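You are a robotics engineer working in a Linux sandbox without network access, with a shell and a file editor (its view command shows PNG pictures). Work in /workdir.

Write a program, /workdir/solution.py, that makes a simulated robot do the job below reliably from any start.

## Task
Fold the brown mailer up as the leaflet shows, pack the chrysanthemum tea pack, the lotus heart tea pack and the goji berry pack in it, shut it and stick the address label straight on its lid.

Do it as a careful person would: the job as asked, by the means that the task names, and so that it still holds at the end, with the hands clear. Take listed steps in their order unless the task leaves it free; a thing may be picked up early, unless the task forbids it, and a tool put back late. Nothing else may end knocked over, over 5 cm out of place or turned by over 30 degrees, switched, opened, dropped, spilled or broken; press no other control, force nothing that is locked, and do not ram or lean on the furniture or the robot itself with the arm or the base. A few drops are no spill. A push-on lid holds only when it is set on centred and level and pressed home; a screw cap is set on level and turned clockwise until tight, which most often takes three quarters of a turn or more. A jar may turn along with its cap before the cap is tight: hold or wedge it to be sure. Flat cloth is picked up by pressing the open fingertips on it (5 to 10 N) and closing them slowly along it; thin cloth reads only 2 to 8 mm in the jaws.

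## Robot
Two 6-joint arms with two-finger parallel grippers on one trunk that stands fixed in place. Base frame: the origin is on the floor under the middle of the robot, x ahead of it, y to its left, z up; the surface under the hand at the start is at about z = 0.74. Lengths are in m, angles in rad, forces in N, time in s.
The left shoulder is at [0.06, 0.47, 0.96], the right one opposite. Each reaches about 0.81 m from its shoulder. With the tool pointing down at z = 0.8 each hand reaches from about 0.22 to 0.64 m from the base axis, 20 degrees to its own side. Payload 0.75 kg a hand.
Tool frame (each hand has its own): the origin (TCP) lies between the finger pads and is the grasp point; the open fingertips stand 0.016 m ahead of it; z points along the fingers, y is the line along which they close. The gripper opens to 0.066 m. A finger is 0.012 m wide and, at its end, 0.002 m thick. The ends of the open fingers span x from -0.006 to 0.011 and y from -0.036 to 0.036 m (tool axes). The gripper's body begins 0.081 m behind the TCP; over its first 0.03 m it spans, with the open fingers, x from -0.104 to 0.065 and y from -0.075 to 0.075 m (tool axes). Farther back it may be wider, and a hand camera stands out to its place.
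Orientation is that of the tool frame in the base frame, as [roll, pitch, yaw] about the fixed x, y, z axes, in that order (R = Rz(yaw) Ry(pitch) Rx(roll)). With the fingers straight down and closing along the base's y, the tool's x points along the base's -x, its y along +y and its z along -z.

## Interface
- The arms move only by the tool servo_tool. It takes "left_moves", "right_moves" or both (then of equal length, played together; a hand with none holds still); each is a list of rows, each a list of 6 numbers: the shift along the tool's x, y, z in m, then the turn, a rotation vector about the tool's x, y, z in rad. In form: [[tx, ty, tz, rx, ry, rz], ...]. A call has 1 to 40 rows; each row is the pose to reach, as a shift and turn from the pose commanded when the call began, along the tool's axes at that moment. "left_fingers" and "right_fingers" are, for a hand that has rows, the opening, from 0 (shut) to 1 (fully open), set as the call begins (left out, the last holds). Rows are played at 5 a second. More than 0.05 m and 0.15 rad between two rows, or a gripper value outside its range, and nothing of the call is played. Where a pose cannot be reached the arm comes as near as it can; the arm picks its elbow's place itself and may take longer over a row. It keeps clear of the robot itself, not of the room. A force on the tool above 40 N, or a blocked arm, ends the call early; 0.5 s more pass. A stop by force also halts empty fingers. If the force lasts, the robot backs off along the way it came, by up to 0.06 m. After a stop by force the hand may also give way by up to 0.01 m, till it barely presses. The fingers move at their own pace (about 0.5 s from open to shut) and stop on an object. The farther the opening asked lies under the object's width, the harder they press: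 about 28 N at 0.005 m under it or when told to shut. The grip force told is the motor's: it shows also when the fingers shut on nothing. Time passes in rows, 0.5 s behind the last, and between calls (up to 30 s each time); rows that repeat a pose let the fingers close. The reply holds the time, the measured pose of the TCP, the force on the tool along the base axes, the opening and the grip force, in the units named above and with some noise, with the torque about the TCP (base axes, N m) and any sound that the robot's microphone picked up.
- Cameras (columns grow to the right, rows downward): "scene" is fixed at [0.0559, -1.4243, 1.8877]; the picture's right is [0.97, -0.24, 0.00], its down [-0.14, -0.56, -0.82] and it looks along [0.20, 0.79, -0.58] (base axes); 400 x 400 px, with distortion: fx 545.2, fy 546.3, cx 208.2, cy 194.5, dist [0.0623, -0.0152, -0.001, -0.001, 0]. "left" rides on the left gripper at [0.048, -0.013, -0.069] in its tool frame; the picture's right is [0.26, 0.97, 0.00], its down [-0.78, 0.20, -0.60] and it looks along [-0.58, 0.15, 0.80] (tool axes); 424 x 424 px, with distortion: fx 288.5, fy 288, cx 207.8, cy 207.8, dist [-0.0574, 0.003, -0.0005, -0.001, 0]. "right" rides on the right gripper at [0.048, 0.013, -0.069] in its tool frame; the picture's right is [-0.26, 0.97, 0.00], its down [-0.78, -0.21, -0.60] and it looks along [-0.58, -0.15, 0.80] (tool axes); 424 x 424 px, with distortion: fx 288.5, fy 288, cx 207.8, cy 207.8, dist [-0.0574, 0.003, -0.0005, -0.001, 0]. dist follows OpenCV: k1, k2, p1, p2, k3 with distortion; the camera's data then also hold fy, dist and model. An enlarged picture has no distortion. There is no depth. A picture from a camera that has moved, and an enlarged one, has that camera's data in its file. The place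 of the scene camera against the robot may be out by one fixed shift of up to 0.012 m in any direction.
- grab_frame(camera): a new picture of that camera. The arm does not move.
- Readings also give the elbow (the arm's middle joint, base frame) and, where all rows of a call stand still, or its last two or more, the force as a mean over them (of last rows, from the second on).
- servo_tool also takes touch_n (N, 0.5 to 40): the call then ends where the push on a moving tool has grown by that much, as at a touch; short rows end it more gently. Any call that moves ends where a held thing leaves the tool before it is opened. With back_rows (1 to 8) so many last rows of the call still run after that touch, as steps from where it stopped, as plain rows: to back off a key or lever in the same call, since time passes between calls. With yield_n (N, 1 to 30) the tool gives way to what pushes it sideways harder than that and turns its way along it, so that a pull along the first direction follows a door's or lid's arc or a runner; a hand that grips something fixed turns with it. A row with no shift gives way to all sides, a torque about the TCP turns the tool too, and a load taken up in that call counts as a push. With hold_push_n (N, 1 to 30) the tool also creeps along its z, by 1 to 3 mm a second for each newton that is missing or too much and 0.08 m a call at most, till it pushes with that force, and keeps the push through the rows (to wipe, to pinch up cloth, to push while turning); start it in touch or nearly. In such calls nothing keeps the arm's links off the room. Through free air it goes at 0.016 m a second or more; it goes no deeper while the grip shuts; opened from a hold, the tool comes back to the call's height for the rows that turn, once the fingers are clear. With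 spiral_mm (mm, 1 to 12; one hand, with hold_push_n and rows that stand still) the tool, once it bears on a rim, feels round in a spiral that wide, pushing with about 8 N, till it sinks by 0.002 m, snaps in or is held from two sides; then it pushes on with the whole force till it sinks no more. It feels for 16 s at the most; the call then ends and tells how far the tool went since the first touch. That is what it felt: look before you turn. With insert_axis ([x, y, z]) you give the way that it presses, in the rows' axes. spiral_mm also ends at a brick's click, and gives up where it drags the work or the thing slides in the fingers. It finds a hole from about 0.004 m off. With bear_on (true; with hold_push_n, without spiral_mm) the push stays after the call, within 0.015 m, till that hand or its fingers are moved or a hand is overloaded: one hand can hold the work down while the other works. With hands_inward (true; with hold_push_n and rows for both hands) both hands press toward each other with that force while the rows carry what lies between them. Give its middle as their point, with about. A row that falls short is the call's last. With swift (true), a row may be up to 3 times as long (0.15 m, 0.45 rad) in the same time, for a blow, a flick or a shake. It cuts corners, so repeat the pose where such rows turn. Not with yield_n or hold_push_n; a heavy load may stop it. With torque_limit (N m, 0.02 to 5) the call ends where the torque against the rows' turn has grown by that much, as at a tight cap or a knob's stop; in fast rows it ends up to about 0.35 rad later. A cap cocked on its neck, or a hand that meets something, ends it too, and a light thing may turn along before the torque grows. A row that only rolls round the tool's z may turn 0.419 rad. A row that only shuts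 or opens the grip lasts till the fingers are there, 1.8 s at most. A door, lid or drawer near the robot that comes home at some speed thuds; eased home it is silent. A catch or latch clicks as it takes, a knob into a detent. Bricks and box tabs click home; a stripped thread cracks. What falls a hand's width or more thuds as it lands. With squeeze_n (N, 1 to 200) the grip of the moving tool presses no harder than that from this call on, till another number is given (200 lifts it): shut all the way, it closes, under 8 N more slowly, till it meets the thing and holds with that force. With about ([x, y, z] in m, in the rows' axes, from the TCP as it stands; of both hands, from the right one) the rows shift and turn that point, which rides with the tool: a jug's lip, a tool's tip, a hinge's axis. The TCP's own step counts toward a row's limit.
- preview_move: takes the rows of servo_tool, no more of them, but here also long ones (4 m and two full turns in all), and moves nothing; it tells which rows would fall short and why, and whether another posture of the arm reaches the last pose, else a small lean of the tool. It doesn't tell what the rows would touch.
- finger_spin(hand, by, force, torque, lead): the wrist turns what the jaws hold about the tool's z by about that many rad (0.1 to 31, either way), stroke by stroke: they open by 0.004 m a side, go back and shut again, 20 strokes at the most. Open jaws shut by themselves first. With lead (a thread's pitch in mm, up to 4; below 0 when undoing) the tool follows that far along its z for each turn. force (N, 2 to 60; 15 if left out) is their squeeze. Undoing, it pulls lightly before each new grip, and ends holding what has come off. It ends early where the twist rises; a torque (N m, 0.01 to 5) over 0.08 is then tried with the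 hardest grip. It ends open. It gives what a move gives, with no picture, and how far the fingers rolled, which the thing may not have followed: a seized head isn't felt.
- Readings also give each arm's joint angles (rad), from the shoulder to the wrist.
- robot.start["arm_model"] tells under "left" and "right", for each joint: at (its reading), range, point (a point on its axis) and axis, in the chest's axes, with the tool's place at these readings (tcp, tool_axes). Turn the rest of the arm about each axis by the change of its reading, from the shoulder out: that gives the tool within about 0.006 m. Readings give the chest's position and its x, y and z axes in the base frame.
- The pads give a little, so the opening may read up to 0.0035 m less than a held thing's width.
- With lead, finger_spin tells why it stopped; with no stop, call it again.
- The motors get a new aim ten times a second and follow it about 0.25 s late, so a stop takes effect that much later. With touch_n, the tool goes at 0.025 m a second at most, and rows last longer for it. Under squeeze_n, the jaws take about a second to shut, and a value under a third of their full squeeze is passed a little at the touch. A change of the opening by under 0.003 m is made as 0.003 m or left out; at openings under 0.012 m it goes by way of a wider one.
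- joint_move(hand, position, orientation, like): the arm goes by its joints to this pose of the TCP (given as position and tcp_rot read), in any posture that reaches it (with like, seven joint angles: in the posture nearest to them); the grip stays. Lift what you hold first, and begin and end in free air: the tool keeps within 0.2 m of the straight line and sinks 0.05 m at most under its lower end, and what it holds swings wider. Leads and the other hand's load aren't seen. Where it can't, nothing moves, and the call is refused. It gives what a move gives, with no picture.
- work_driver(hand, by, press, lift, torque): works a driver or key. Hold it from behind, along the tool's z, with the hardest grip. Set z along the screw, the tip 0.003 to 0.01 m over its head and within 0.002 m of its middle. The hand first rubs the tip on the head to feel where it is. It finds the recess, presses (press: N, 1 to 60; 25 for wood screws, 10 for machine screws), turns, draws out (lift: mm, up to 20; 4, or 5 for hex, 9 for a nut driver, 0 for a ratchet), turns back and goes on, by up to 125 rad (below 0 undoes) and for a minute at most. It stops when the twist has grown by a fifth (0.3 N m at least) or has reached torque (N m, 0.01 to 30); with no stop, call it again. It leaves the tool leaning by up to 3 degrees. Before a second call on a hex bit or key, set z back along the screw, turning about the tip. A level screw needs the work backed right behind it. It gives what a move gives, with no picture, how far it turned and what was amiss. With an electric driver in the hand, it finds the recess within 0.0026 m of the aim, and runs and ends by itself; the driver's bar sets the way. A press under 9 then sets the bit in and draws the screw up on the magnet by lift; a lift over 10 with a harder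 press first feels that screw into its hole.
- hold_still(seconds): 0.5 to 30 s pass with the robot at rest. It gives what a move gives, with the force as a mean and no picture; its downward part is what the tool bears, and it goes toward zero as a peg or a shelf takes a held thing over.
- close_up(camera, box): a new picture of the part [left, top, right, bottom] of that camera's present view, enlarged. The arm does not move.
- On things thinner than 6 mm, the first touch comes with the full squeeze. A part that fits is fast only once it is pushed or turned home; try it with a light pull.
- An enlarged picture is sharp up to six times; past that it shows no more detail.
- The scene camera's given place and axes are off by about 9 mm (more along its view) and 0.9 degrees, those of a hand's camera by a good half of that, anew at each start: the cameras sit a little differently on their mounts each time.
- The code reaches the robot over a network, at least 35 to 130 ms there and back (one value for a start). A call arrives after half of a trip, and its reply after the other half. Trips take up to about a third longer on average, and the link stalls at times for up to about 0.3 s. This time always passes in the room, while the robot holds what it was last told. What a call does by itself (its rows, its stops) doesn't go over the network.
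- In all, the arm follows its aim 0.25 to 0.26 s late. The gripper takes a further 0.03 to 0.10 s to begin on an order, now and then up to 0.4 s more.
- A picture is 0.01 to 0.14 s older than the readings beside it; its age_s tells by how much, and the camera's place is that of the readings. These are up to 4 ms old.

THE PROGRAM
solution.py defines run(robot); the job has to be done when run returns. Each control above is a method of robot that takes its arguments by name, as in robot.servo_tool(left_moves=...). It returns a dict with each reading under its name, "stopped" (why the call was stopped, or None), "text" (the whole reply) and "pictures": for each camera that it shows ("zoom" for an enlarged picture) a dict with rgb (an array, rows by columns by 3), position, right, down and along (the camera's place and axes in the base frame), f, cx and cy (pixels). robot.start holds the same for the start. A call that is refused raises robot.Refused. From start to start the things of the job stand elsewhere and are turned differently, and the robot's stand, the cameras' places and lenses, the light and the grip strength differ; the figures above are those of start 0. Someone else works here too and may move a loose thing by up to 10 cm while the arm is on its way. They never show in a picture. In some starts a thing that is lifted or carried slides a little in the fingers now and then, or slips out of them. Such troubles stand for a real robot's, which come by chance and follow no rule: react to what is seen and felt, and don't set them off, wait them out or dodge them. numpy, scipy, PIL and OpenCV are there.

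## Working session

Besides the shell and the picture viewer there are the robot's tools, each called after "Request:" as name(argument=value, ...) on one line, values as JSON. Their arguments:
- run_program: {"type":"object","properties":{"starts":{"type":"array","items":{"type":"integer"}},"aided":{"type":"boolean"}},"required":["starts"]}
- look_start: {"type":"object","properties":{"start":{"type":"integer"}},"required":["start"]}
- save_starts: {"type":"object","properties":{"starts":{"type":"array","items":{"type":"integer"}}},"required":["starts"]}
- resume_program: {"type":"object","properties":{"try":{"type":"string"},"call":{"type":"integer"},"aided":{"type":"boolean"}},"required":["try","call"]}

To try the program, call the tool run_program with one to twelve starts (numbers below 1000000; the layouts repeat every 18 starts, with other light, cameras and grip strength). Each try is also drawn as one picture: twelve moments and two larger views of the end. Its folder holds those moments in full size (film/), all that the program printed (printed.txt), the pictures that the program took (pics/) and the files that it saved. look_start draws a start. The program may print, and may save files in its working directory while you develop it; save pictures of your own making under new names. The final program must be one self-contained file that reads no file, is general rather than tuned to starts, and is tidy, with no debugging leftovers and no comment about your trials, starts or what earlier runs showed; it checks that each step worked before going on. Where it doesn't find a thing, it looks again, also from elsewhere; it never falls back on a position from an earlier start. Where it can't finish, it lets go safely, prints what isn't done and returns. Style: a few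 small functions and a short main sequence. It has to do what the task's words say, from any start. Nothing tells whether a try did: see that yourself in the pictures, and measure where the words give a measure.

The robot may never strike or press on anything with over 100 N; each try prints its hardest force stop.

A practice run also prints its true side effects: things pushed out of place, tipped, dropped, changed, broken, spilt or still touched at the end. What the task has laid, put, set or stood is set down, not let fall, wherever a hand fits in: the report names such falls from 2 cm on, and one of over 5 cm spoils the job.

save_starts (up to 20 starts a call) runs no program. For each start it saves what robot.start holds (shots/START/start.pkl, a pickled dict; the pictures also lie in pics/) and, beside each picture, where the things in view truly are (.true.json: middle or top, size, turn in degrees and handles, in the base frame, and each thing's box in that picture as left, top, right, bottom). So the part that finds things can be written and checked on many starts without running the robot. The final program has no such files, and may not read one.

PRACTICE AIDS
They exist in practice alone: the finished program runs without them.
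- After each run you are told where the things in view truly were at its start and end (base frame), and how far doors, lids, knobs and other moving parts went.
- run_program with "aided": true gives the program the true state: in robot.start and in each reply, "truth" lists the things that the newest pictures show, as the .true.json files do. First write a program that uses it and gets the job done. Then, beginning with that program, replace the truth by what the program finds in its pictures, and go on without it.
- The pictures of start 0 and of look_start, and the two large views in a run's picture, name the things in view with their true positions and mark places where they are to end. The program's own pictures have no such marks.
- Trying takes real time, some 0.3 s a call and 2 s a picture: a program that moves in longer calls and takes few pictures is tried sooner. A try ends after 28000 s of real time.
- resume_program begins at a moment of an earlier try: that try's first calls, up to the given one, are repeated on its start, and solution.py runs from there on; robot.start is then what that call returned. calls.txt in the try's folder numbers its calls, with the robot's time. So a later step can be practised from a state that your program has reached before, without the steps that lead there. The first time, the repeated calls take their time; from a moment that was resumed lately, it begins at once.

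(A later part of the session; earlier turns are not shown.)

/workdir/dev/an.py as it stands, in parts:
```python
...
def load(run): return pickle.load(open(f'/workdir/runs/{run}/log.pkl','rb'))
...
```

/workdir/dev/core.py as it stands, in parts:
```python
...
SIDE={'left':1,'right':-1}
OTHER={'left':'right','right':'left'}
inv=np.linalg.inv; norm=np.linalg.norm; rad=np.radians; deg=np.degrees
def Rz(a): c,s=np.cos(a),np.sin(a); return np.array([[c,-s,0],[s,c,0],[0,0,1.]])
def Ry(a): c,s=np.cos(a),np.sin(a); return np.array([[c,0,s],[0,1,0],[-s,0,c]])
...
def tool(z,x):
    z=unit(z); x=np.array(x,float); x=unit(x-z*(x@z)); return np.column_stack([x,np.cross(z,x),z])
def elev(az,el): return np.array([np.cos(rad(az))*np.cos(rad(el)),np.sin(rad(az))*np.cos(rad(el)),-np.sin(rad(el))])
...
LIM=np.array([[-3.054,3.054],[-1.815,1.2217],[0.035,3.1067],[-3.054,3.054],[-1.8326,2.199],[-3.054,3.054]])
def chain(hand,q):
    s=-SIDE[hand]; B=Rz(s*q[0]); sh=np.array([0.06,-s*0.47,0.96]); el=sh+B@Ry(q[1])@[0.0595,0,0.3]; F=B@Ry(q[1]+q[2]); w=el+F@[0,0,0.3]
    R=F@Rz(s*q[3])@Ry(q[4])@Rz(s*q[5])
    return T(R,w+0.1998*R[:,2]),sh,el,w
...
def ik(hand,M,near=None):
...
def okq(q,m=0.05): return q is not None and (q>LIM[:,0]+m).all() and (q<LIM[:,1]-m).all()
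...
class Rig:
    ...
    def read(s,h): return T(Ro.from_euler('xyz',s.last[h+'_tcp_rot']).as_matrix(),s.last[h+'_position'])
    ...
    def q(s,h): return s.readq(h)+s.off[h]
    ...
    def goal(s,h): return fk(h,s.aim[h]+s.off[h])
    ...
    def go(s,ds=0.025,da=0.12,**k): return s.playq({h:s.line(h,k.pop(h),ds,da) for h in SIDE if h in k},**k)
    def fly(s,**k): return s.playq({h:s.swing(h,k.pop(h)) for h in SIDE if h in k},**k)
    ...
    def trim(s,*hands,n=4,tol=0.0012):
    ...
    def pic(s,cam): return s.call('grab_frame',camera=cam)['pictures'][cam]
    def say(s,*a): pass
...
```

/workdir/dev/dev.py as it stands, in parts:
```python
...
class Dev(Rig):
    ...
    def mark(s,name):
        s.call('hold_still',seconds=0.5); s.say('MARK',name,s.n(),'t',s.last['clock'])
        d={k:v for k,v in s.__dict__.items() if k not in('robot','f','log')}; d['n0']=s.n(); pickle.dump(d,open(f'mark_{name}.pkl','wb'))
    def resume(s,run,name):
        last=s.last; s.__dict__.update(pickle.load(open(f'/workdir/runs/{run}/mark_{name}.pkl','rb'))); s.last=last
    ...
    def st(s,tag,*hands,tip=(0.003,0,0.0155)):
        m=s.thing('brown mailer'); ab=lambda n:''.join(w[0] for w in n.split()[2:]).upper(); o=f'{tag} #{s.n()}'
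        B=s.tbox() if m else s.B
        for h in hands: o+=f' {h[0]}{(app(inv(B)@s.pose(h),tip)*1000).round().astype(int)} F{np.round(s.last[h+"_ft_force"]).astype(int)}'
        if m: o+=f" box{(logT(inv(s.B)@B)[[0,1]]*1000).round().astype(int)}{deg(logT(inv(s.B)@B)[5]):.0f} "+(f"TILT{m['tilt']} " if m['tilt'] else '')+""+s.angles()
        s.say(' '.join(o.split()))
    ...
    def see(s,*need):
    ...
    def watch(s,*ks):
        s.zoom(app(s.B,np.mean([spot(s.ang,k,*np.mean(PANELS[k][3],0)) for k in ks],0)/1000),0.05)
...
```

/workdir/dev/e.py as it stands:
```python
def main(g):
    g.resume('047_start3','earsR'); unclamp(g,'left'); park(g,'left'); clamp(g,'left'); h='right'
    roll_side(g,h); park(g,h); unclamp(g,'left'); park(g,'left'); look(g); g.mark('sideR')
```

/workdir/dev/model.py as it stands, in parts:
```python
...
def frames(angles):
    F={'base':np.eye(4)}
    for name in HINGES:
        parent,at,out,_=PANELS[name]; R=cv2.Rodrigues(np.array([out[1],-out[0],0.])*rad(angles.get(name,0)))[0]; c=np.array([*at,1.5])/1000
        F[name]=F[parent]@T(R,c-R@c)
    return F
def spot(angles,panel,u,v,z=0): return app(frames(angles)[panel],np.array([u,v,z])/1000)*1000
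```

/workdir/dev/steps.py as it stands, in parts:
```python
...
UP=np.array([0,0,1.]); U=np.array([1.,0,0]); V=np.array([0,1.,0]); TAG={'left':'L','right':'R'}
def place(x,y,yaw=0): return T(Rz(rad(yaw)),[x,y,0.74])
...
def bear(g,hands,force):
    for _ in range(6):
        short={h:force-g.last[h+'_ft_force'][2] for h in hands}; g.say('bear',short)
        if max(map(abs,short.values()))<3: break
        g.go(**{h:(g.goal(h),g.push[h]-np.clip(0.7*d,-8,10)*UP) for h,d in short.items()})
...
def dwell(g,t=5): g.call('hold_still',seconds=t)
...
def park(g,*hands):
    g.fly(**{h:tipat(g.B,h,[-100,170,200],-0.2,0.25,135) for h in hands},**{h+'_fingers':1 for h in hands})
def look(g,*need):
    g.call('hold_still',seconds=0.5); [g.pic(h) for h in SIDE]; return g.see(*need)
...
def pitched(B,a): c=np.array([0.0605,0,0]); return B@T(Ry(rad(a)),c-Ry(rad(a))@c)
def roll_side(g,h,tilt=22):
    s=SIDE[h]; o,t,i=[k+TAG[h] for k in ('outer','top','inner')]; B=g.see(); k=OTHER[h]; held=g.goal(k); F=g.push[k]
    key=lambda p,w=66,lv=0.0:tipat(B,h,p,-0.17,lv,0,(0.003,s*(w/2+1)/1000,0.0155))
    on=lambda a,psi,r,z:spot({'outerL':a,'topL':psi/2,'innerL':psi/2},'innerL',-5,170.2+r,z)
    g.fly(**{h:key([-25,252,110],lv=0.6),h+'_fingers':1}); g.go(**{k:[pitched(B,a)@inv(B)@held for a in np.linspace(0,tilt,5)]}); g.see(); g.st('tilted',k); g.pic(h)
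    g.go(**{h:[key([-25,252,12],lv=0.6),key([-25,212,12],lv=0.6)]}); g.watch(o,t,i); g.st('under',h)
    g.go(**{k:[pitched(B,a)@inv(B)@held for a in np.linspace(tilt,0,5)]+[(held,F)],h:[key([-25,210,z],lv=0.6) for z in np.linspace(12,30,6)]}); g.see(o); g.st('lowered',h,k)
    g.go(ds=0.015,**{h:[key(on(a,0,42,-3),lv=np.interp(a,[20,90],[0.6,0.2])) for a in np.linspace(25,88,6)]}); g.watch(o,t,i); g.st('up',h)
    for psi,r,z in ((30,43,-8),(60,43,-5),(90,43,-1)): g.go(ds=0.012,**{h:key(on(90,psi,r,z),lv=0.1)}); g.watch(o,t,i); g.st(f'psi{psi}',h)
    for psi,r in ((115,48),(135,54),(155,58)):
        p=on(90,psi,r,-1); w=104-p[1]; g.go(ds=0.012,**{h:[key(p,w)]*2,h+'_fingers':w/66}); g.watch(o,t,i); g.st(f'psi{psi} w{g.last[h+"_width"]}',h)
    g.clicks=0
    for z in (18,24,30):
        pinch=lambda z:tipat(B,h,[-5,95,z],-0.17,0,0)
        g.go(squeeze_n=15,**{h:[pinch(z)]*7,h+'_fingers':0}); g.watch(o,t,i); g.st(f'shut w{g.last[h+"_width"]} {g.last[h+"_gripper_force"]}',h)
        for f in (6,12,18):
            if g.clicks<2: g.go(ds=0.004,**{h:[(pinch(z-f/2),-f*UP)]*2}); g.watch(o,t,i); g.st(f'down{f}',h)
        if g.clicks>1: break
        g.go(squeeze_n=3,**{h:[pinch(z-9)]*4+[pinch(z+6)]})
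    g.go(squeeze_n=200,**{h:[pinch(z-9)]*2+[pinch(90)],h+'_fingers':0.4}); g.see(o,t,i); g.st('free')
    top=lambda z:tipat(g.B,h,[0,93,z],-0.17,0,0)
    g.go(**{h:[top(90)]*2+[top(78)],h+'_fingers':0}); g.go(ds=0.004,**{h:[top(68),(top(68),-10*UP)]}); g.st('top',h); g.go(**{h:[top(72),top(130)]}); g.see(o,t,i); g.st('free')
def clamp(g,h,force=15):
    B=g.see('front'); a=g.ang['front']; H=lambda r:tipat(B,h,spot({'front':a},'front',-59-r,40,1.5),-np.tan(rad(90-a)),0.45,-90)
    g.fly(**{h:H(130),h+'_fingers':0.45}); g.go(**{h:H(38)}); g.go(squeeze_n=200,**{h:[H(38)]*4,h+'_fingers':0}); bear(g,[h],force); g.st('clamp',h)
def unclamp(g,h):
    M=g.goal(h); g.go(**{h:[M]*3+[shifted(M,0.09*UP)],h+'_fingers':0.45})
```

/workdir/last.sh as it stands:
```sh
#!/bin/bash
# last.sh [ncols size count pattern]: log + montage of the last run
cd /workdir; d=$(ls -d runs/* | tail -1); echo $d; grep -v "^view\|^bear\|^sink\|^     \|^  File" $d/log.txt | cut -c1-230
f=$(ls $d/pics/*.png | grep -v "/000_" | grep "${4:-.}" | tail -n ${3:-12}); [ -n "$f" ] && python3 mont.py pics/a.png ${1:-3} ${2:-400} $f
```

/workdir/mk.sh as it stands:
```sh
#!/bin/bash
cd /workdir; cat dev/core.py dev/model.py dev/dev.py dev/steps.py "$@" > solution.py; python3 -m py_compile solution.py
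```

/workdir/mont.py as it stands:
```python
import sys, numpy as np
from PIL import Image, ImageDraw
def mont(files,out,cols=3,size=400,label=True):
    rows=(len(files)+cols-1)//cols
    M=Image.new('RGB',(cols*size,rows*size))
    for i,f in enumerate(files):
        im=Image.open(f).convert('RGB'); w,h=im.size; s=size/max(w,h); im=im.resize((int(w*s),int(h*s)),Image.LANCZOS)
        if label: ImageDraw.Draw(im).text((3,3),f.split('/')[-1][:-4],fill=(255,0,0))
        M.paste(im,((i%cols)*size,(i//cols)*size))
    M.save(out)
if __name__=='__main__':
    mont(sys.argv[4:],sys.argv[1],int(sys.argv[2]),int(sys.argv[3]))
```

Request:
resume_program(try="047_start3", call=326, aided=true)

```text
start 3: the program ran to its end; ended at 455 s after 13 calls; force stops 1, the hardest at 54 N; side effects: tp box front is still touched; picture: runs/048_start3/film.png
truly, at the start (base frame, m): brown mailer middle [0.328, -0.001, 0.741], turned -94.0 degrees; chrysanthemum tea pack middle [0.521, 0.203, 0.756], turned -4.0 degrees; brown mailer inside top [0.332, -0.001, 0.743], turned -94.0 degrees; lotus heart tea pack middle [0.532, 0.29, 0.756], turned -11.0 degrees; goji berry pack middle [0.543, 0.378, 0.756], turned -5.0 degrees; address label middle [0.382, -0.39, 0.815], turned -79.0 degrees; brown mailer left inner wall middle [0.34, 0.201, 0.742], turned to -0.0 degrees (shut 90.0, open 0.0); brown mailer left wall top middle [0.338, 0.165, 0.742], turned to -0.0 degrees (shut 90.0, open 0.0); brown mailer left outer wall middle [0.336, 0.13, 0.741], turned to 0.0 degrees (shut 90.0, open 0.0); brown mailer right front ear middle [0.23, -0.117, 0.741], turned to -0.0 degrees (shut 90.0, open 0.0); brown mailer right outer wall middle [0.32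, -0.132, 0.741], turned to 0.0 degrees (shut 90.0, open 0.0); brown mailer front wall middle [0.237, 0.005, 0.741], turned to 0.0 degrees (shut 90.0, open 0.0); brown mailer right wall top middle [0.318, -0.168, 0.741], turned to -0.0 degrees (shut 90.0, open 0.0); brown mailer left back ear middle [0.425, 0.114, 0.741], turned to 0.0 degrees (shut 90.0, open 0.0); brown mailer left front ear middle [0.245, 0.125, 0.741], turned to -0.0 degrees (shut 90.0, open 0.0); brown mailer right inner wall middle [0.316, -0.203, 0.741], turned to -0.0 degrees (shut 90.0, open 0.0)
truly, at the end (base frame, m): brown mailer middle [0.333, -0.036, 0.765], turned -89.0 degrees; chrysanthemum tea pack middle [0.521, 0.203, 0.756], turned -4.0 degrees; brown mailer inside top [0.337, -0.035, 0.765], turned -89.0 degrees; lotus heart tea pack middle [0.532, 0.29, 0.756], turned -11.0 degrees; goji berry pack middle [0.543, 0.378, 0.756], turned -5.0 degrees; address label middle [0.382, -0.39, 0.815], turned -79.0 degrees; brown mailer front wall middle [0.29, -0.037, 0.817], turned to 89.4 degrees (shut 90.0, open 0.0); brown mailer left front ear middle [0.312, 0.059, 0.807], turned to 89.5 degrees (shut 90.0, open 0.0); brown mailer left inner wall middle [0.343, 0.056, 0.796], turned to 86.9 degrees (shut 90.0, open 0.0); brown mailer left wall top middle [0.355, 0.06, 0.825], turned to 92.4 degrees (shut 90.0, open 0.0); brown mailer left outer wall middle [0.343, 0.063, 0.796], turned to 89.6 degrees (shut 90.0, open 0.0); brown mailer right inner wall middle [0.337, -0.238, 0.764], turned to 0.1 degrees (shut 90.0, open 0.0); brown mailer left back ear middle [0.374, 0.06, 0.782], turned to 89.5 degrees (shut 90.0, open 0.0); brown mailer right wall top middle [0.337, -0.202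, 0.765], turned to -0.1 degrees (shut 90.0, open 0.0); brown mailer back wall middle [0.401, -0.034, 0.772], turned to 88.5 degrees (shut 90.0, open 0.0); label feeder middle [0.422, -0.383, 0.777], turned -79.0 degrees
truly, parts that move: brown mailer left inner wall turns from 90 (shut) to 0 (open) degrees: -0 at the start, -0 to 109.7 on the way, 86.9 at the end; brown mailer left wall top turns from 90 (shut) to 0 (open) degrees: -0 at the start, -0 to 96.2 on the way, 92.4 at the end; brown mailer left outer wall turns from 90 (shut) to 0 (open) degrees: 0 at the start, 0 to 90.4 on the way, 89.6 at the end; brown mailer right front ear turns from 90 (shut) to 0 (open) degrees: -0 at the start, -18.6 to 155.1 on the way, 89.8 at the end; brown mailer right outer wall turns from 90 (shut) to 0 (open) degrees: 0 at the start, 0 to 5.4 on the way, 0 at the end; brown mailer front wall turns from 90 (shut) to 0 (open) degrees: 0 at the start, 0 to 89.4 on the way, 89.4 at the end; brown mailer right wall top turns from 90 (shut) to 0 (open) degrees: -0 at the start, -0.2 to 0.1 on the way, -0.1 at the end; brown mailer left back ear turns from 90 (shut) to 0 (open) degrees: 0 at the start, 0 to 90 on the way, 89.5 at the end
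```

```bash
cd /workdir && ./last.sh 4 400 4 "left\|right" | sed 's/bear[LR]=90 //g;s/fear[LR]=90 //g;s/innerL=[0-9]* //;s/outerL=90 //;s/topL=9.//' | cut -c1-170 | tail -45
```

```text
runs/048_start3
clamp #333 l[-60 41 35] F[-1 1 13] box[2 0]0 back=88 front=89 
FLY? 334 {'r.finger1-feeder': -8}
tilted #337 l[-42 40 79] F[-4 5 0] box[0 0]0 TILT22 back=88 front=89 
STOP stopped in row 5 (right hand): the force on the tool passed its limit at 54 N (the readings are from after the stop); the commanded pose is now the measured one
Traceback (most recent call last):
<run_path>.Stopped: stopped in row 5 (right hand): the force on the tool passed its limit at 54 N (the readings are from after the stop); the commanded pose is now the me
```

```bash
cd /workdir && cat > dev/p1.py <<'E'
from plan import *
exec(open('/workdir/dev/steps.py').read().split('def slide')[0])
def at(B,p,z,x,tip=(0.003,0,0.0155)):
    R=tool(z,x); return B@T(R,np.array(p)/1000-R@tip)
def tipat(B,h,p,lu,lv,az,tip=(0.003,0,0.0155)):
    s=SIDE[h]; return at(B,np.array(p)*[1,s,1],[-lu,-s*lv,-1],elev(s*az,0),tip)
def pitched(B,a): c=np.array([0.0605,0,0]); return B@T(Ry(rad(a)),c-Ry(rad(a))@c)
for h,ys in (('left',(-0.05,0.05,0.14)),('right',(-0.09,0,0.1,0.14))):
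  for y in ys:
    for a in (0,22,30):
        M=tipat(pitched(place(0.33,y),a),h,[-59,40,39],-0.05,0.45,-90); q=ik(h,M)
        print(h,y,a,q,okq(q),round(norm(chain(h,q)[3]-[0.06,SIDE[h]*.47,.96]),3) if q is not None else '')
E
cd dev; python3 p1.py; cd ..; python3 - <<'E'
import json,glob,numpy as np
for n in range(18):
    T={}
    for f in glob.glob(f'/workdir/shots/{n}/pics/*.true.json'):
        d=json.load(open(f)); d=d if isinstance(d,list) else d.get('things',d)
        for t in d: T[t['name']]=t
    m=T.get('brown mailer'); f=T.get('label feeder'); l=T.get('address label')
    print(n,m and (m['centre'][:2],m['yaw']),'label',l and (l['centre'][:2],l['yaw']),'feeder',f and (f['centre'][:2],f['size']),[(k[:5],t['centre'][:2]) for k,t in T.items() if 'board' in k])
E
```

```text
left -0.05 0 [1.09 0.59 1.72 0.34 0.45 2.37] True 0.438
left -0.05 22 [0.92 0.67 1.44 0.63 0.97 2.21] True 0.492
left -0.05 30 [0.86 0.74 1.3  0.69 1.16 2.23] True 0.516
left 0.05 0 [0.96 0.4  2.1  0.65 0.33 1.94] True 0.352
left 0.05 22 [0.77 0.47 1.82 0.69 0.91 1.96] True 0.418
left 0.05 30 [0.71 0.53 1.69 0.71 1.1  2.  ] True 0.445
left 0.14 0 [0.78 0.26 2.36 0.99 0.32 1.42] True 0.283
left 0.14 22 [0.59 0.33 2.06 0.7  0.91 1.75] True 0.361
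left 0.14 30 [0.54 0.4  1.93 0.68 1.11 1.8 ] True 0.393
right -0.09 0 [0.89 0.33 2.22 0.81 0.31 1.71] True 0.32
right -0.09 22 [0.7  0.4  1.93 0.7  0.9  1.87] True 0.391
right -0.09 30 [0.64 0.47 1.8  0.71 1.1  1.91] True 0.42
right 0 0 [1.04 0.49 1.92 0.48 0.38 2.18] True 0.394
right 0 22 [0.85 0.56 1.64 0.67 0.93 2.09] True 0.454
right 0 30 [0.79 0.63 1.51 0.71 1.12 2.11] True 0.479
right 0.1 0 [1.14 0.71 1.49 0.25 0.55 2.51] True 0.483
right 0.1 22 [0.97 0.8  1.19 0.59 1.04 2.34] True 0.533
right 0.1 30 [0.92 0.88 1.02 0.66 1.23 2.37] True 0.555
right 0.14 0 [1.17 0.81 1.28 0.19 0.65 2.6 ] True 0.52
right 0.14 22 [1.01 0.93 0.92 0.55 1.13 2.46] True 0.566
right 0.14 30 [0.96 1.05 0.7  0.63 1.33 2.5 ] True 0.587
0 ([0.306, -0.049], -76.0) label ([0.323, -0.41], -99.0) feeder None [('tea b', [0.426, 0.327])]
1 ([0.359, 0.017], -120.0) label ([0.42, -0.42], -81.0) feeder None []
2 ([0.311, -0.026], -106.0) label ([0.331, -0.409], -109.0) feeder None [('tea b', [0.44, 0.367])]
3 ([0.328, -0.001], -94.0) label ([0.382, -0.39], -79.0) feeder None []
4 ([0.327, 0.01], -65.0) label ([0.311, -0.344], -86.0) feeder None []
5 ([0.277, -0.013], -90.0) label ([0.308, -0.415], -121.0) feeder None [('tea b', [0.457, 0.364])]
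6 ([0.312, 0.101], -96.0) label ([0.339, -0.233], -108.0) feeder None []
7 ([0.302, 0.036], -68.0) label ([0.371, -0.346], -102.0) feeder None []
8 ([0.319, 0.044], -71.0) label ([0.387, -0.363], -96.0) feeder None [('tea b', [0.511, 0.332])]
9 ([0.331, 0.136], -119.0) label ([0.327, -0.232], -67.0) feeder None []
10 ([0.288, 0.102], -101.0) label None feeder None []
11 ([0.354, -0.093], -63.0) label ([0.374, -0.466], -107.0) feeder None []
12 ([0.289, 0.011], -76.0) label ([0.339, -0.479], -81.0) feeder None [('tea b', [0.423, 0.348])]
13 ([0.325, -0.067], -100.0) label ([0.309, -0.412], -70.0) feeder None [('tea b', [0.469, 0.359])]
14 ([0.298, -0.014], -102.0) label ([0.322, -0.411], -72.0) feeder None [('tea b', [0.463, 0.393])]
15 ([0.275, 0.037], -66.0) label ([0.347, -0.357], -56.0) feeder None []
16 ([0.361, -0.053], -77.0) label ([0.403, -0.399], -58.0) feeder None [('tea b', [0.476, 0.374])]
17 ([0.364, 0.033], -97.0) label ([0.414, -0.374], -94.0) feeder None [('tea b', [0.492, 0.449])]
```

```bash
cd /workdir && python3 - <<'E'
p='/workdir/dev/steps.py'; s=open(p).read()
s=s.replace("def roll_side(g,h,tilt=22)","def roll_side(g,h,tilt=30)").replace("key([-25,252,110],lv=0.6)","key([-20,243,130],lv=0.45)")
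s=s.replace("[key([-25,252,12],lv=0.6),key([-25,212,12],lv=0.6)]","[key(p,lv=0.45) for p in ([-20,243,60],[-20,240,38],[-20,215,28])]")
s=s.replace("[key([-25,210,z],lv=0.6) for z in np.linspace(12,30,6)]","[key([-20,v,z],lv=0.45) for v,z in np.linspace([215,28],[204,42],6)]").replace("[20,90],[0.6,0.2]","[20,90],[0.45,0.2]").replace("np.linspace(25,88,6)","np.linspace(32,88,6)")
open(p,'w').write(s)
E
./mk.sh dev/e.py
```

```text
(no output)
```

Request:
resume_program(try="047_start3", call=326, aided=true)

```text
start 3: the program ran to its end; ended at 460 s after 18 calls; force stops 0; side effects: tp box front is still touched; tp box right inner is still touched; picture: runs/049_start3/film.png
truly, at the start (base frame, m): brown mailer middle [0.328, -0.001, 0.741], turned -94.0 degrees; chrysanthemum tea pack middle [0.521, 0.203, 0.756], turned -4.0 degrees; brown mailer inside top [0.332, -0.001, 0.743], turned -94.0 degrees; lotus heart tea pack middle [0.532, 0.29, 0.756], turned -11.0 degrees; goji berry pack middle [0.543, 0.378, 0.756], turned -5.0 degrees; address label middle [0.382, -0.39, 0.815], turned -79.0 degrees; brown mailer left inner wall middle [0.34, 0.201, 0.742], turned to -0.0 degrees (shut 90.0, open 0.0); brown mailer left wall top middle [0.338, 0.165, 0.742], turned to -0.0 degrees (shut 90.0, open 0.0); brown mailer left outer wall middle [0.336, 0.13, 0.741], turned to 0.0 degrees (shut 90.0, open 0.0); brown mailer right front ear middle [0.23, -0.117, 0.741], turned to -0.0 degrees (shut 90.0, open 0.0); brown mailer right outer wall middle [0.32, -0.132, 0.741], turned to 0.0 degrees (shut 90.0, open 0.0); brown mailer front wall middle [0.237, 0.005, 0.741], turned to 0.0 degrees (shut 90.0, open 0.0); brown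 mailer right wall top middle [0.318, -0.168, 0.741], turned to -0.0 degrees (shut 90.0, open 0.0); brown mailer left back ear middle [0.425, 0.114, 0.741], turned to 0.0 degrees (shut 90.0, open 0.0); brown mailer left front ear middle [0.245, 0.125, 0.741], turned to -0.0 degrees (shut 90.0, open 0.0); brown mailer right inner wall middle [0.316, -0.203, 0.741], turned to -0.0 degrees (shut 90.0, open 0.0)
truly, at the end (base frame, m): brown mailer middle [0.333, -0.026, 0.742], turned -85.0 degrees; chrysanthemum tea pack middle [0.521, 0.203, 0.756], turned -4.0 degrees; brown mailer inside top [0.337, -0.026, 0.743], turned -85.0 degrees; lotus heart tea pack middle [0.532, 0.29, 0.756], turned -11.0 degrees; goji berry pack middle [0.543, 0.378, 0.756], turned -5.0 degrees; address label middle [0.382, -0.39, 0.815], turned -79.0 degrees; brown mailer front wall middle [0.274, -0.032, 0.774], turned to 89.6 degrees (shut 90.0, open 0.0); brown mailer left inner wall middle [0.324, 0.065, 0.775], turned to 87.0 degrees (shut 90.0, open 0.0); brown mailer right inner wall middle [0.35, -0.217, 0.773], turned to 20.0 degrees (shut 90.0, open 0.0); brown mailer left wall top middle [0.324, 0.069, 0.807], turned to 92.4 degrees (shut 90.0, open 0.0); brown mailer left outer wall middle [0.323, 0.072, 0.775], turned to 89.6 degrees (shut 90.0, open 0.0); brown mailer right wall top middle [0.348, -0.192, 0.749], turned to 21.3 degrees (shut 90.0, open 0.0); brown mailer back wall middle [0.392, -0.021, 0.774], turned to 88.6 degrees (shut 90.0, open 0.0); brown mailer right outer wall middle [0.345, -0.156, 0.744], turned to 5.1 degrees (shut 90.0, open 0.0); brown mailer right front ear middle [0.309, -0.124, 0.773], turned to 89.8 degrees (shut 90.0, open 0.0); label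 feeder middle [0.422, -0.383, 0.777], turned -79.0 degrees
truly, parts that move: brown mailer left inner wall turns from 90 (shut) to 0 (open) degrees: -0 at the start, -0 to 87 on the way, 87 at the end; brown mailer left wall top turns from 90 (shut) to 0 (open) degrees: -0 at the start, -0 to 93.6 on the way, 92.4 at the end; brown mailer left outer wall turns from 90 (shut) to 0 (open) degrees: 0 at the start, 0 to 90 on the way, 89.6 at the end; brown mailer right front ear turns from 90 (shut) to 0 (open) degrees: -0 at the start, -0 to 89.9 on the way, 89.8 at the end; brown mailer right outer wall turns from 90 (shut) to 0 (open) degrees: 0 at the start, 0 to 5.1 on the way, 5.1 at the end; brown mailer front wall turns from 90 (shut) to 0 (open) degrees: 0 at the start, 0 to 91.2 on the way, 89.6 at the end; brown mailer right wall top turns from 90 (shut) to 0 (open) degrees: -0 at the start, -1.7 to 21.3 on the way, 21.3 at the end; brown mailer left back ear turns from 90 (shut) to 0 (open) degrees: 0 at the start, 0 to 89.6 on the way, 89.5 at the end
```

```bash
cd /workdir && ./last.sh 4 400 4 "left\|right" | sed 's/bear[LR]=90 //g;s/fear[LR]=90 //g;s/innerL=[0-9]* //;s/outerL=90 //;s/topL=9.//' | cut -c1-170 | tail -45
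```

```text
runs/049_start3
clamp #335 l[-60 40 35] F[ 3 -6 13] box[3 0]0 back=88 front=89 
tilted #339 l[-35 40 93] F[-6 5 0] box[0 0]0 TILT30 back=88 front=90 outerR=20 
under #342 r[ -35 -267 15] F[-15 -25 21] box[7 9]-1 TILT26 back=89 front=91 outerR=3  topR=-2
lowered #344 r[ -39 -246 29] F[-2 -4 -2] l[-60 40 36] F[4 1 4] box[0 0]0 back=89 front=90 innerR=20 outerR=5  topR=21
Traceback (most recent call last):
<run_path>.Unreachable: right [ 0.34 -0.26  0.82] [0.53 0.17 2.34 0.63 0.39 3.1 ]
```

```bash
cd /workdir && python3 - <<'E'
import pickle,sys,numpy as np
sys.path.insert(0,'dev'); from core import *
np.set_printoptions(precision=2,suppress=True,linewidth=200)
L=pickle.load(open('runs/049_start3/log.pkl','rb'))
for i,(n,k,r) in enumerate(L[1:],1):
    if 'right_moves' in k: print(i,len(k['right_moves']),r['clock'],np.delete(r['right_joint angles'],2),'cmd',ik('right',L[i+1][2]['cmd']['right']) if i+1<len(L) else '',r['right_ft_force'],r['right_moment'],r['pose']['right'][:3,3]*1000)
E
ls runs/049_start3/pics | tail -5; python3 mont.py pics/a.png 3 500 $(ls runs/049_start3/pics/*right.png | tail -1) $(ls runs/049_start3/film/* | tail -2)
```

```text
11 30 452.8 [ 0.3  -0.08  2.44  0.65  0.67  2.92] cmd [ 0.3  -0.09  2.45  0.65  0.67  2.93] [1.6, -0.1, 2.6] [-0.04, 0.08, 0.08] [ 322.56 -312.92  870.87]
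15 6 457.2 [0.38 0.29 2.48 1.4  0.38 2.2 ] cmd [0.41 0.3  2.46 1.4  0.39 2.2 ] [-14.7, -24.6, 21.4] [-0.56, 0.19, -0.24] [ 322.12 -296.44  768.41]
17 11 460.0 [0.44 0.25 2.46 1.24 0.38 2.4 ] cmd [0.45 0.23 2.45 1.24 0.39 2.4 ] [-2.1, -4.3, -2.1] [0.04, -0.07, -0.03] [ 322.26 -277.98  782.6 ]
393_right.png
395_zoom.json
395_zoom.png
397_zoom.json
397_zoom.png
```

View /workdir/pics/a.png

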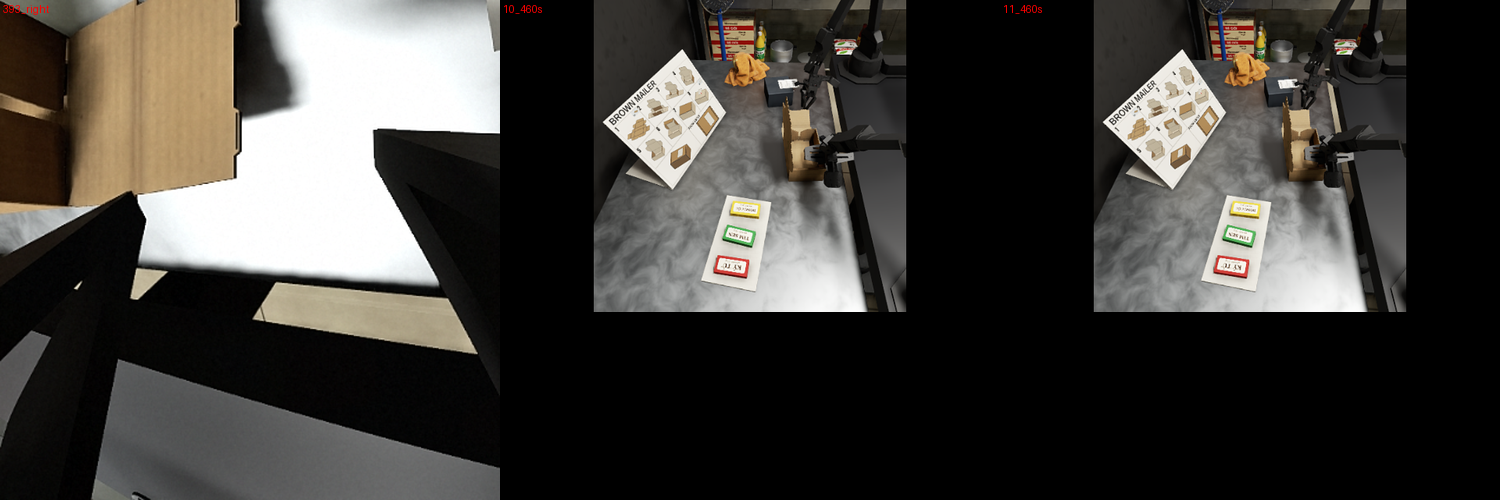

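```bash
cd /workdir && cat > dev/p1.py <<'E'
from plan import *
exec(open('/workdir/dev/steps.py').read().split('def slide')[0])
def at(B,p,z,x,tip=(0.003,0,0.0155)):
    R=tool(z,x); return B@T(R,np.array(p)/1000-R@tip)
def tipat(B,h,p,lu,lv,az,tip=(0.003,0,0.0155)):
    s=SIDE[h]; return at(B,np.array(p)*[1,s,1],[-lu,-s*lv,-1],elev(s*az,0),tip)
h='right'; s=-1
for y in (-0.09,-0.03,0.14):
  for lu,az in ((0,0),(0.15,0),(0.15,20),(0,180)):
    print(y,lu,az,end=' ')
    for p,lv in (([-20,243,130],.45),([-20,240,38],.45),([-20,204,42],.45),([-5,170,85],.35),([-5,102,112],.2)):
        M=tipat(place(0.33,y),h,p,lu,lv,az,(0.003,-s*0.02,0.0155)); q=ik(h,M); print(q[3:],end=' ')
    print()
E
cd dev; python3 p1.py
```

```text
-0.09 0 0 [0.56 0.85 3.04] [0.85 0.55 2.67] [0.85 0.53 2.8 ] [ 0.49  0.65 -2.97] [ 0.19  0.82 -2.49] 
-0.09 0.15 0 [0.53 1.   3.04] [0.71 0.71 2.78] [0.73 0.7  2.88] [ 0.5   0.83 -3.02] [ 0.29  0.98 -2.6 ] 
-0.09 0.15 20 [ 0.53  1.   -2.92] [0.7  0.72 3.11] [ 0.72  0.71 -3.07] [ 0.5   0.84 -2.68] [ 0.29  0.99 -2.26] 
-0.09 0 180 [ 0.57  0.85 -0.27] [ 0.88  0.56 -0.65] [ 0.9   0.53 -0.54] [ 0.53  0.64 -0.  ] [0.22 0.79 0.53] 
-0.03 0 0 [ 0.55  0.77 -3.04] [0.87 0.5  2.86] [0.82 0.48 3.01] [ 0.44  0.64 -2.78] [ 0.16  0.87 -2.36] 
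-0.03 0.15 0 [ 0.56  0.93 -3.08] [0.75 0.67 2.93] [0.75 0.66 3.05] [ 0.49  0.82 -2.86] [ 0.28  1.03 -2.48] 
-0.03 0.15 20 [ 0.56  0.94 -2.76] [ 0.74  0.68 -3.02] [ 0.74  0.67 -2.9 ] [ 0.49  0.83 -2.52] [ 0.28  1.03 -2.14] 
-0.03 0 180 [ 0.59  0.77 -0.08] [ 0.94  0.5  -0.49] [ 0.92  0.48 -0.35] [0.5  0.61 0.2 ] [0.19 0.82 0.68] 
0.14 0 0 [ 0.41  0.71 -2.54] [ 0.6   0.48 -2.76] [ 0.51  0.52 -2.61] [ 0.26  0.78 -2.33] [ 0.1   1.2  -2.09] 
0.14 0.15 0 [ 0.51  0.88 -2.65] [ 0.65  0.66 -2.84] [ 0.6   0.7  -2.72] [ 0.39  0.94 -2.45] [ 0.23  1.35 -2.17] 
0.14 0.15 20 [ 0.51  0.88 -2.33] [ 0.65  0.68 -2.52] [ 0.6   0.71 -2.4 ] [ 0.39  0.95 -2.12] [ 0.23  1.37 -1.83] 
0.14 0 180 [0.48 0.67 0.46] [0.73 0.44 0.17] [0.63 0.47 0.34] [0.31 0.71 0.7 ] [0.11 1.08 0.98] 
```

```bash
cd /workdir && python3 - <<'E'
p='/workdir/dev/steps.py'; s=open(p).read()
i=s.index("def roll_side"); j=s.index("    for psi,r,z in ((30,43,-8)")
s=s[:i]+'''def on_flap(a,psi,r,z): return spot({'outerL':a,'topL':psi/2,'innerL':psi/2},'innerL',-5,170.2+r,z)
def lift_side(g,h,tilt=30):
    s=SIDE[h]; o,t,i=[k+TAG[h] for k in ('outer','top','inner')]; B=g.see(); k=OTHER[h]; held=g.goal(k); F=g.push[k]
    key=lambda p,lv=0.45:tipat(B,h,p,0,lv,180,(0.003,s*0.025,0.0155)); rock=lambda a:pitched(B,a)@inv(B)@held
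    g.fly(**{h:key([-20,243,130]),h+'_fingers':50/66}); g.go(**{k:[rock(a) for a in np.linspace(0,tilt,5)]}); g.st('tilted',k)
    g.go(**{h:[key(p) for p in ([-20,243,60],[-20,240,38],[-20,215,28])]}); g.watch(o,t,i); g.st('under',h)
    g.go(**{k:[rock(a) for a in np.linspace(tilt,0,5)]+[(held,F)],h:[key([-20,v,z]) for v,z in np.linspace([215,28],[204,42],6)]}); g.watch(o,t,i); g.st('lowered',h,k)
    g.go(ds=0.015,**{h:[key(on_flap(a,15,40,-3)) for a in np.linspace(30,90,6)]}); dwell(g,3); g.watch(o,t,i); g.st('up',h,k)
    g.go(**{h:[key(on_flap(70,10,42,-3)),key(on_flap(50,10,45,-3)),key([-5,200,150])]}); g.see(o,t,i); g.st('free')
def roll_side(g,h):
    s=SIDE[h]; o,t,i=[k+TAG[h] for k in ('outer','top','inner')]; B=g.see(o,t,i); a0=g.ang[o]; p0=g.ang[t]+g.ang[i]; on=on_flap
    key=lambda p,w=66,lv=0.0:tipat(B,h,p,-0.17,lv,0,(0.003,s*(w/2+1)/1000,0.0155))
    e=on(a0,p0,63,0); g.fly(**{h:key(e+[0,18,50],20,0.15),h+'_fingers':20/66}); g.go(**{h:key(e+[0,18,-24],20,0.15)}); g.st('ready',h)
    g.go(ds=0.012,**{h:[key(on(a,p0,63,0)+[0,6,-22],20,0.15) for a in np.linspace(a0,80,4)]})
    p=on(90,p0,63,0)+[0,6,-22]; g.go(**{h:key(p,66,0.15)}); g.go(**{h:[key(p,66,0.15)]*2,h+'_fingers':1}); g.watch(o,t,i); g.st('up',h)
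'''+s[j:]
open(p,'w').write(s)
E
cat > dev/e.py <<'E'
def main(g):
    g.resume('047_start3','earsR'); unclamp(g,'left'); park(g,'left'); clamp(g,'left'); h='right'; lift_side(g,h); park(g,h); g.mark('liftR')
    roll_side(g,h); park(g,h); unclamp(g,'left'); park(g,'left'); look(g); g.mark('sideR')
E
./mk.sh dev/e.py
```

```text
(no output)
```

Request:
resume_program(try="047_start3", call=326, aided=true)

```text
start 3: the program ran to its end; ended at 518 s after 79 calls; force stops 0; side effects: none; picture: runs/050_start3/film.png
truly, at the start (base frame, m): brown mailer middle [0.328, -0.001, 0.741], turned -94.0 degrees; chrysanthemum tea pack middle [0.521, 0.203, 0.756], turned -4.0 degrees; brown mailer inside top [0.332, -0.001, 0.743], turned -94.0 degrees; lotus heart tea pack middle [0.532, 0.29, 0.756], turned -11.0 degrees; goji berry pack middle [0.543, 0.378, 0.756], turned -5.0 degrees; address label middle [0.382, -0.39, 0.815], turned -79.0 degrees; brown mailer left inner wall middle [0.34, 0.201, 0.742], turned to -0.0 degrees (shut 90.0, open 0.0); brown mailer left wall top middle [0.338, 0.165, 0.742], turned to -0.0 degrees (shut 90.0, open 0.0); brown mailer left outer wall middle [0.336, 0.13, 0.741], turned to 0.0 degrees (shut 90.0, open 0.0); brown mailer right front ear middle [0.23, -0.117, 0.741], turned to -0.0 degrees (shut 90.0, open 0.0); brown mailer right outer wall middle [0.32, -0.132, 0.741], turned to 0.0 degrees (shut 90.0, open 0.0); brown mailer front wall middle [0.237, 0.005, 0.741], turned to 0.0 degrees (shut 90.0, open 0.0); brown mailer right wall top middle [0.318, -0.168, 0.741], turned to -0.0 degrees (shut 90.0, open 0.0); brown mailer left back ear middle [0.425, 0.114, 0.741], turned to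 0.0 degrees (shut 90.0, open 0.0); brown mailer left front ear middle [0.245, 0.125, 0.741], turned to -0.0 degrees (shut 90.0, open 0.0); brown mailer right inner wall middle [0.316, -0.203, 0.741], turned to -0.0 degrees (shut 90.0, open 0.0)
truly, at the end (base frame, m): brown mailer middle [0.325, -0.034, 0.741], turned -89.0 degrees; chrysanthemum tea pack middle [0.521, 0.203, 0.756], turned -4.0 degrees; brown mailer inside top [0.329, -0.034, 0.743], turned -89.0 degrees; lotus heart tea pack middle [0.532, 0.29, 0.756], turned -11.0 degrees; goji berry pack middle [0.543, 0.378, 0.756], turned -5.0 degrees; address label middle [0.382, -0.39, 0.815], turned -79.0 degrees; brown mailer left lid wing middle [0.384, 0.079, 0.865], turned to 1.2 degrees (shut 90.0, open 0.0); brown mailer left wall top middle [0.323, 0.062, 0.806], turned to 92.4 degrees (shut 90.0, open 0.0); brown mailer right wall top middle [0.327, -0.129, 0.807], turned to 80.0 degrees (shut 90.0, open 0.0); brown mailer right lid wing middle [0.389, -0.144, 0.864], turned to -1.3 degrees (shut 90.0, open 0.0); brown mailer left outer wall middle [0.323, 0.065, 0.774], turned to 89.6 degrees (shut 90.0, open 0.0); brown mailer right outer wall middle [0.327, -0.132, 0.774], turned to 89.6 degrees (shut 90.0, open 0.0); brown mailer right inner wall middle [0.327, -0.125, 0.776], turned to 99.2 degrees (shut 90.0, open 0.0); brown mailer left inner wall middle [0.324, 0.058, 0.774], turned to 87.0 degrees (shut 90.0, open 0.0); brown mailer tuck flap middle [0.389, -0.032, 0.95], turned to -0.2 degrees (shut 90.0, open 0.0); brown mailer lid middle [0.386, -0.033, 0.864], turned to -0.7 degrees (shut 90.0, open 0.0)
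truly, parts that move: brown mailer left inner wall turns from 90 (shut) to 0 (open) degrees: -0 at the start, -0 to 87 on the way, 87 at the end; brown mailer left wall top turns from 90 (shut) to 0 (open) degrees: -0 at the start, -0 to 93.6 on the way, 92.4 at the end; brown mailer left outer wall turns from 90 (shut) to 0 (open) degrees: 0 at the start, 0 to 90 on the way, 89.6 at the end; brown mailer right front ear turns from 90 (shut) to 0 (open) degrees: -0 at the start, -0 to 90 on the way, 89.5 at the end; brown mailer right outer wall turns from 90 (shut) to 0 (open) degrees: 0 at the start, 0 to 90.4 on the way, 89.6 at the end; brown mailer front wall turns from 90 (shut) to 0 (open) degrees: 0 at the start, 0 to 91.2 on the way, 89.7 at the end; brown mailer right wall top turns from 90 (shut) to 0 (open) degrees: -0 at the start, -1.2 to 99.5 on the way, 80 at the end; brown mailer left back ear turns from 90 (shut) to 0 (open) degrees: 0 at the start, 0 to 89.6 on the way, 89.5 at the end
```

```bash
cd /workdir && ./last.sh 4 400 4 "left\|right" | sed 's/bear[LR]=90 //g;s/fear[LR]=90 //g;s/innerL=[0-9]* //;s/outerL=90 //;s/topL=9.//' | cut -c1-170 | tail -45
```

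```text
runs/050_start3
clamp #334 l[-60 41 35] F[ 3 -5 13] box[2 0]0 back=88 front=89 
tilted #337 l[-35 41 91] F[-5 6 0] box[11 0]1 TILT30 back=88 front=90 outerR=19 
under #339 r[ -34 -207 39] F[ -3 -14 3] box[17 7]0 TILT27 back=88 front=91 
lowered #341 r[ -33 -186 51] F[-1 -2 -5] l[-60 41 35] F[ 2 -1 3] box[2 7]3 back=89 front=90 innerR=9 outerR=17  topR=10
up #344 r[ -9 -75 124] F[-4 -3 0] l[-59 40 35] F[ 2 -2 6] box[0 7]2 back=88 front=90 innerR=5 outerR=86  topR=6
free #346 box[0 0]0 back=88 front=90 outerR=45 
MARK liftR 348 t 466.0
unseen {'outerR', 'topR'}
ready #357 r[ -2 -221 74] F[1 1 2] box[-1 0]0 back=88 front=90 outerR=45 
up #361 r[ -3 -138 110] F[-2 -1 0] box[-1 0]-1 back=90 front=89 innerR=4 lid=-5 outerR=87  topR=4
psi30 #363 r[ -3 -120 112] F[-3 -6 0] box[-1 0]-1 back=90 front=89 innerR=8 lid=-5 outerR=90  topR=10
psi60 #365 r[ -4 -96 98] F[-1 -5 2] box[-1 0]-1 back=89 front=89 innerR=14 lid=-2 outerR=90  topR=36
psi90 #367 r[ -4 -83 72] F[-3 -4 3] box[-1 0]-1 back=89 front=89 innerR=13 lid=-2 outerR=90  topR=71
psi115 w0.0557 #369 r[ -3 -77 54] F[-3 -5 2] box[-1 0]-1 back=89 front=89 innerR=11 lid=-2 outerR=90  topR=97
psi135 w0.0517 #371 r[ -3 -76 36] F[1 2 4] box[-1 0]-1 back=88 front=89 innerR=31 outerR=90  topR=99
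psi155 w0.0389 #373 r[ -3 -82 20] F[0 2 4] box[-1 0]0 back=90 front=89 innerR=51 outerR=90  topR=100
shut w0.0229 14.0 #375 r[ -2 -88 20] F[2 8 0] box[-3 -2]-2 TILT1 back=88 front=89 innerR=74 outerR=89  topR=90
down6 #377 r[ -2 -88 20] F[-2 2 18] box[-3 -2]-2 back=89 front=89 innerR=76 outerR=89  topR=89
down12 #379 r[ -1 -88 19] F[-6 0 26] box[-3 -2]-2 back=89 front=89 innerR=77 outerR=89  topR=88
down18 #381 r[ -1 -88 19] F[-5 -2 29] box[-3 -2]-2 back=89 front=89 innerR=77 outerR=89  topR=88
STOP stopped in row 1 (right hand): the held thing left the tool; the commanded pose is now the measured one
shut w0.0093 14.1 #385 r[ 0 -93 27] F[-2 -6 -2] box[-2 -2]-1 TILT2 back=87 front=90 innerR=110 outerR=90  topR=70
down6 #387 r[ 0 -95 27] F[ 0 -4 2] box[-1 0]0 TILT2 back=87 front=90 innerR=109 outerR=90  topR=71
down12 #389 r[ 0 -95 24] F[ 0 -3 10] box[-2 0]0 back=90 front=90 innerR=108 outerR=90  topR=72
HEARD click, click
down18 #391 r[ 0 -94 23] F[-1 -2 18] box[-2 0]0 back=90 front=90 innerR=100 outerR=90  topR=80
free #393 box[0 0]0 back=89 front=90 innerR=99 outerR=90  topR=80
top #395 r[ -1 -92 71] F[2 2 5] box[-1 0]0 back=89 front=90 innerR=99 outerR=90  topR=80
free #397 box[0 0]0 back=89 front=90 innerR=99 outerR=90  topR=80
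MARK sideR 405 t 517.9
```

```bash
cd /workdir
cat >> dev/steps.py <<'E'
def seat(g,h):
    top=lambda z:tipat(g.B,h,[0,93,z],-0.17,0,0)
    g.fly(**{h:top(130),h+'_fingers':0}); g.go(**{h:top(78)}); g.go(ds=0.004,**{h:[top(69),(top(69),-5*UP)]}); bear(g,[h],15); g.st('top',h); g.go(**{h:[top(72),top(130)]})
def margin(h,M):
    q=ik(h,M)
    return -1 if q is None else min((q-LIM[:,0]).min(),(LIM[:,1]-q).min(),q[4])
def pack(g,h,P,level):
    hold=lambda P,z:at(P,[0,0,z],[0.25,0,-1],U)
    P=max((P,P@T(Rz(np.pi))),key=lambda P:min(margin(h,hold(P,z)) for z in (12,90)))
    g.fly(**{h:hold(P,90),h+'_fingers':1}); g.pic(h); g.go(**{h:hold(P,35)}); g.trim(h,n=2); g.go(**{h:hold(P,13)}); g.st('at',h)
    g.go(squeeze_n=9,**{h:[hold(P,13)]*6,h+'_fingers':0}); g.say('grip',g.last[h+'_width'],g.last[h+'_gripper_force']); g.go(**{h:hold(P,105)}); g.say(g.last[h+'_ft_force'])
    G=g.B@T(p=[0.004,0,0]); z=8+17*level
    g.fly(**{h:hold(G,105)}); g.pic(h); g.go(**{h:hold(G,z+12)}); g.trim(h,n=2); g.go(ds=0.005,**{h:hold(G,z)}); g.st('down',h)
    g.go(squeeze_n=200,**{h:[hold(G,z)]*3+[hold(G,110)],h+'_fingers':0.85}); g.pic(h)
def lidat(g,**k): return {'back':g.ang['back'],'lid':g.ang['lid'],**k}
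def fold_tuck(g,h,top=115):
    s=SIDE[h]; B=g.see('back','lid','tuck')
    def key(a,v=62):
        F=frames(lidat(g,tuck=a))['tuck']; return B@F@at(np.eye(4),[238.7+34,s*v,1.5],[-0.25,-s,0],-U)
    g.fly(**{h:key(0,130),h+'_fingers':0.55}); g.go(**{h:key(0)}); g.go(squeeze_n=200,**{h:[key(0)]*3,h+'_fingers':0}); g.st('grip',h)
    for a in np.linspace(0,top,5)[1:]: g.go(**{h:[key(a-top/8),key(a)]}); g.watch('tuck','lid'); g.st(f'{a} w{g.last[h+"_width"]}',h)
    dwell(g,3); g.go(**{h:[key(a) for a in (100,85,70)]}); g.go(**{h:[key(70)]*2+[key(70,160)],h+'_fingers':0.55}); g.see('tuck','lid'); g.st('free')
def fold_wing(g,h):
    s=SIDE[h]; e='wing'+TAG[h]; B=g.see('back','lid',e); L=B@frames(lidat(g))['lid']
    def key(a,d,z,w=66):
        p=spot({'wingL':a},'wingL',124+55,87+d,z)*[1,s,1]; return at(L,p,[-0.3,-s,0],-U,(0.003,-s*(w/2+1)/1000,0.0155))
    g.fly(**{h:key(-15,90,-12),h+'_fingers':1}); g.go(**{h:key(-15,38,-8)}); g.st('ready',h)
    for k in [(0,38,-6),(30,40,-2),(60,40,-2),(90,40,-2),(120,40,-2)]: g.go(ds=0.01,**{h:key(*k)}); g.watch(e,'lid'); g.st(f'{k[0]}',h)
    for a,w in ((140,40),(160,18)): g.go(ds=0.01,**{h:[key(a,42,-2,w)]*3,h+'_fingers':w/66}); g.watch(e,'lid'); g.st(f'{a} w{g.last[h+"_width"]}',h)
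    dwell(g,4); g.go(**{h:[key(130,46,-2,60)]*2+[key(100,50,-4),key(60,70,-10),key(30,110,-10)],h+'_fingers':1}); g.see(e,'lid'); g.st('free')
E
cat > dev/e.py <<'E'
def main(g):
    g.resume('050_start3','sideR'); seat(g,'right'); park(g,'right')
    for n,(x,y,a) in enumerate([(.521,.203,-4),(.532,.29,-11),(.543,.378,-5)]): pack(g,'left',g.fix@place(x,y,a),n)
    park(g,'left'); look(g); g.mark('packed')
    clamp(g,'right'); fold_tuck(g,'left'); g.mark('tuck'); fold_wing(g,'left'); park(g,'left'); g.mark('wingL')
E
./mk.sh dev/e.py
```

```text
(no output)
```

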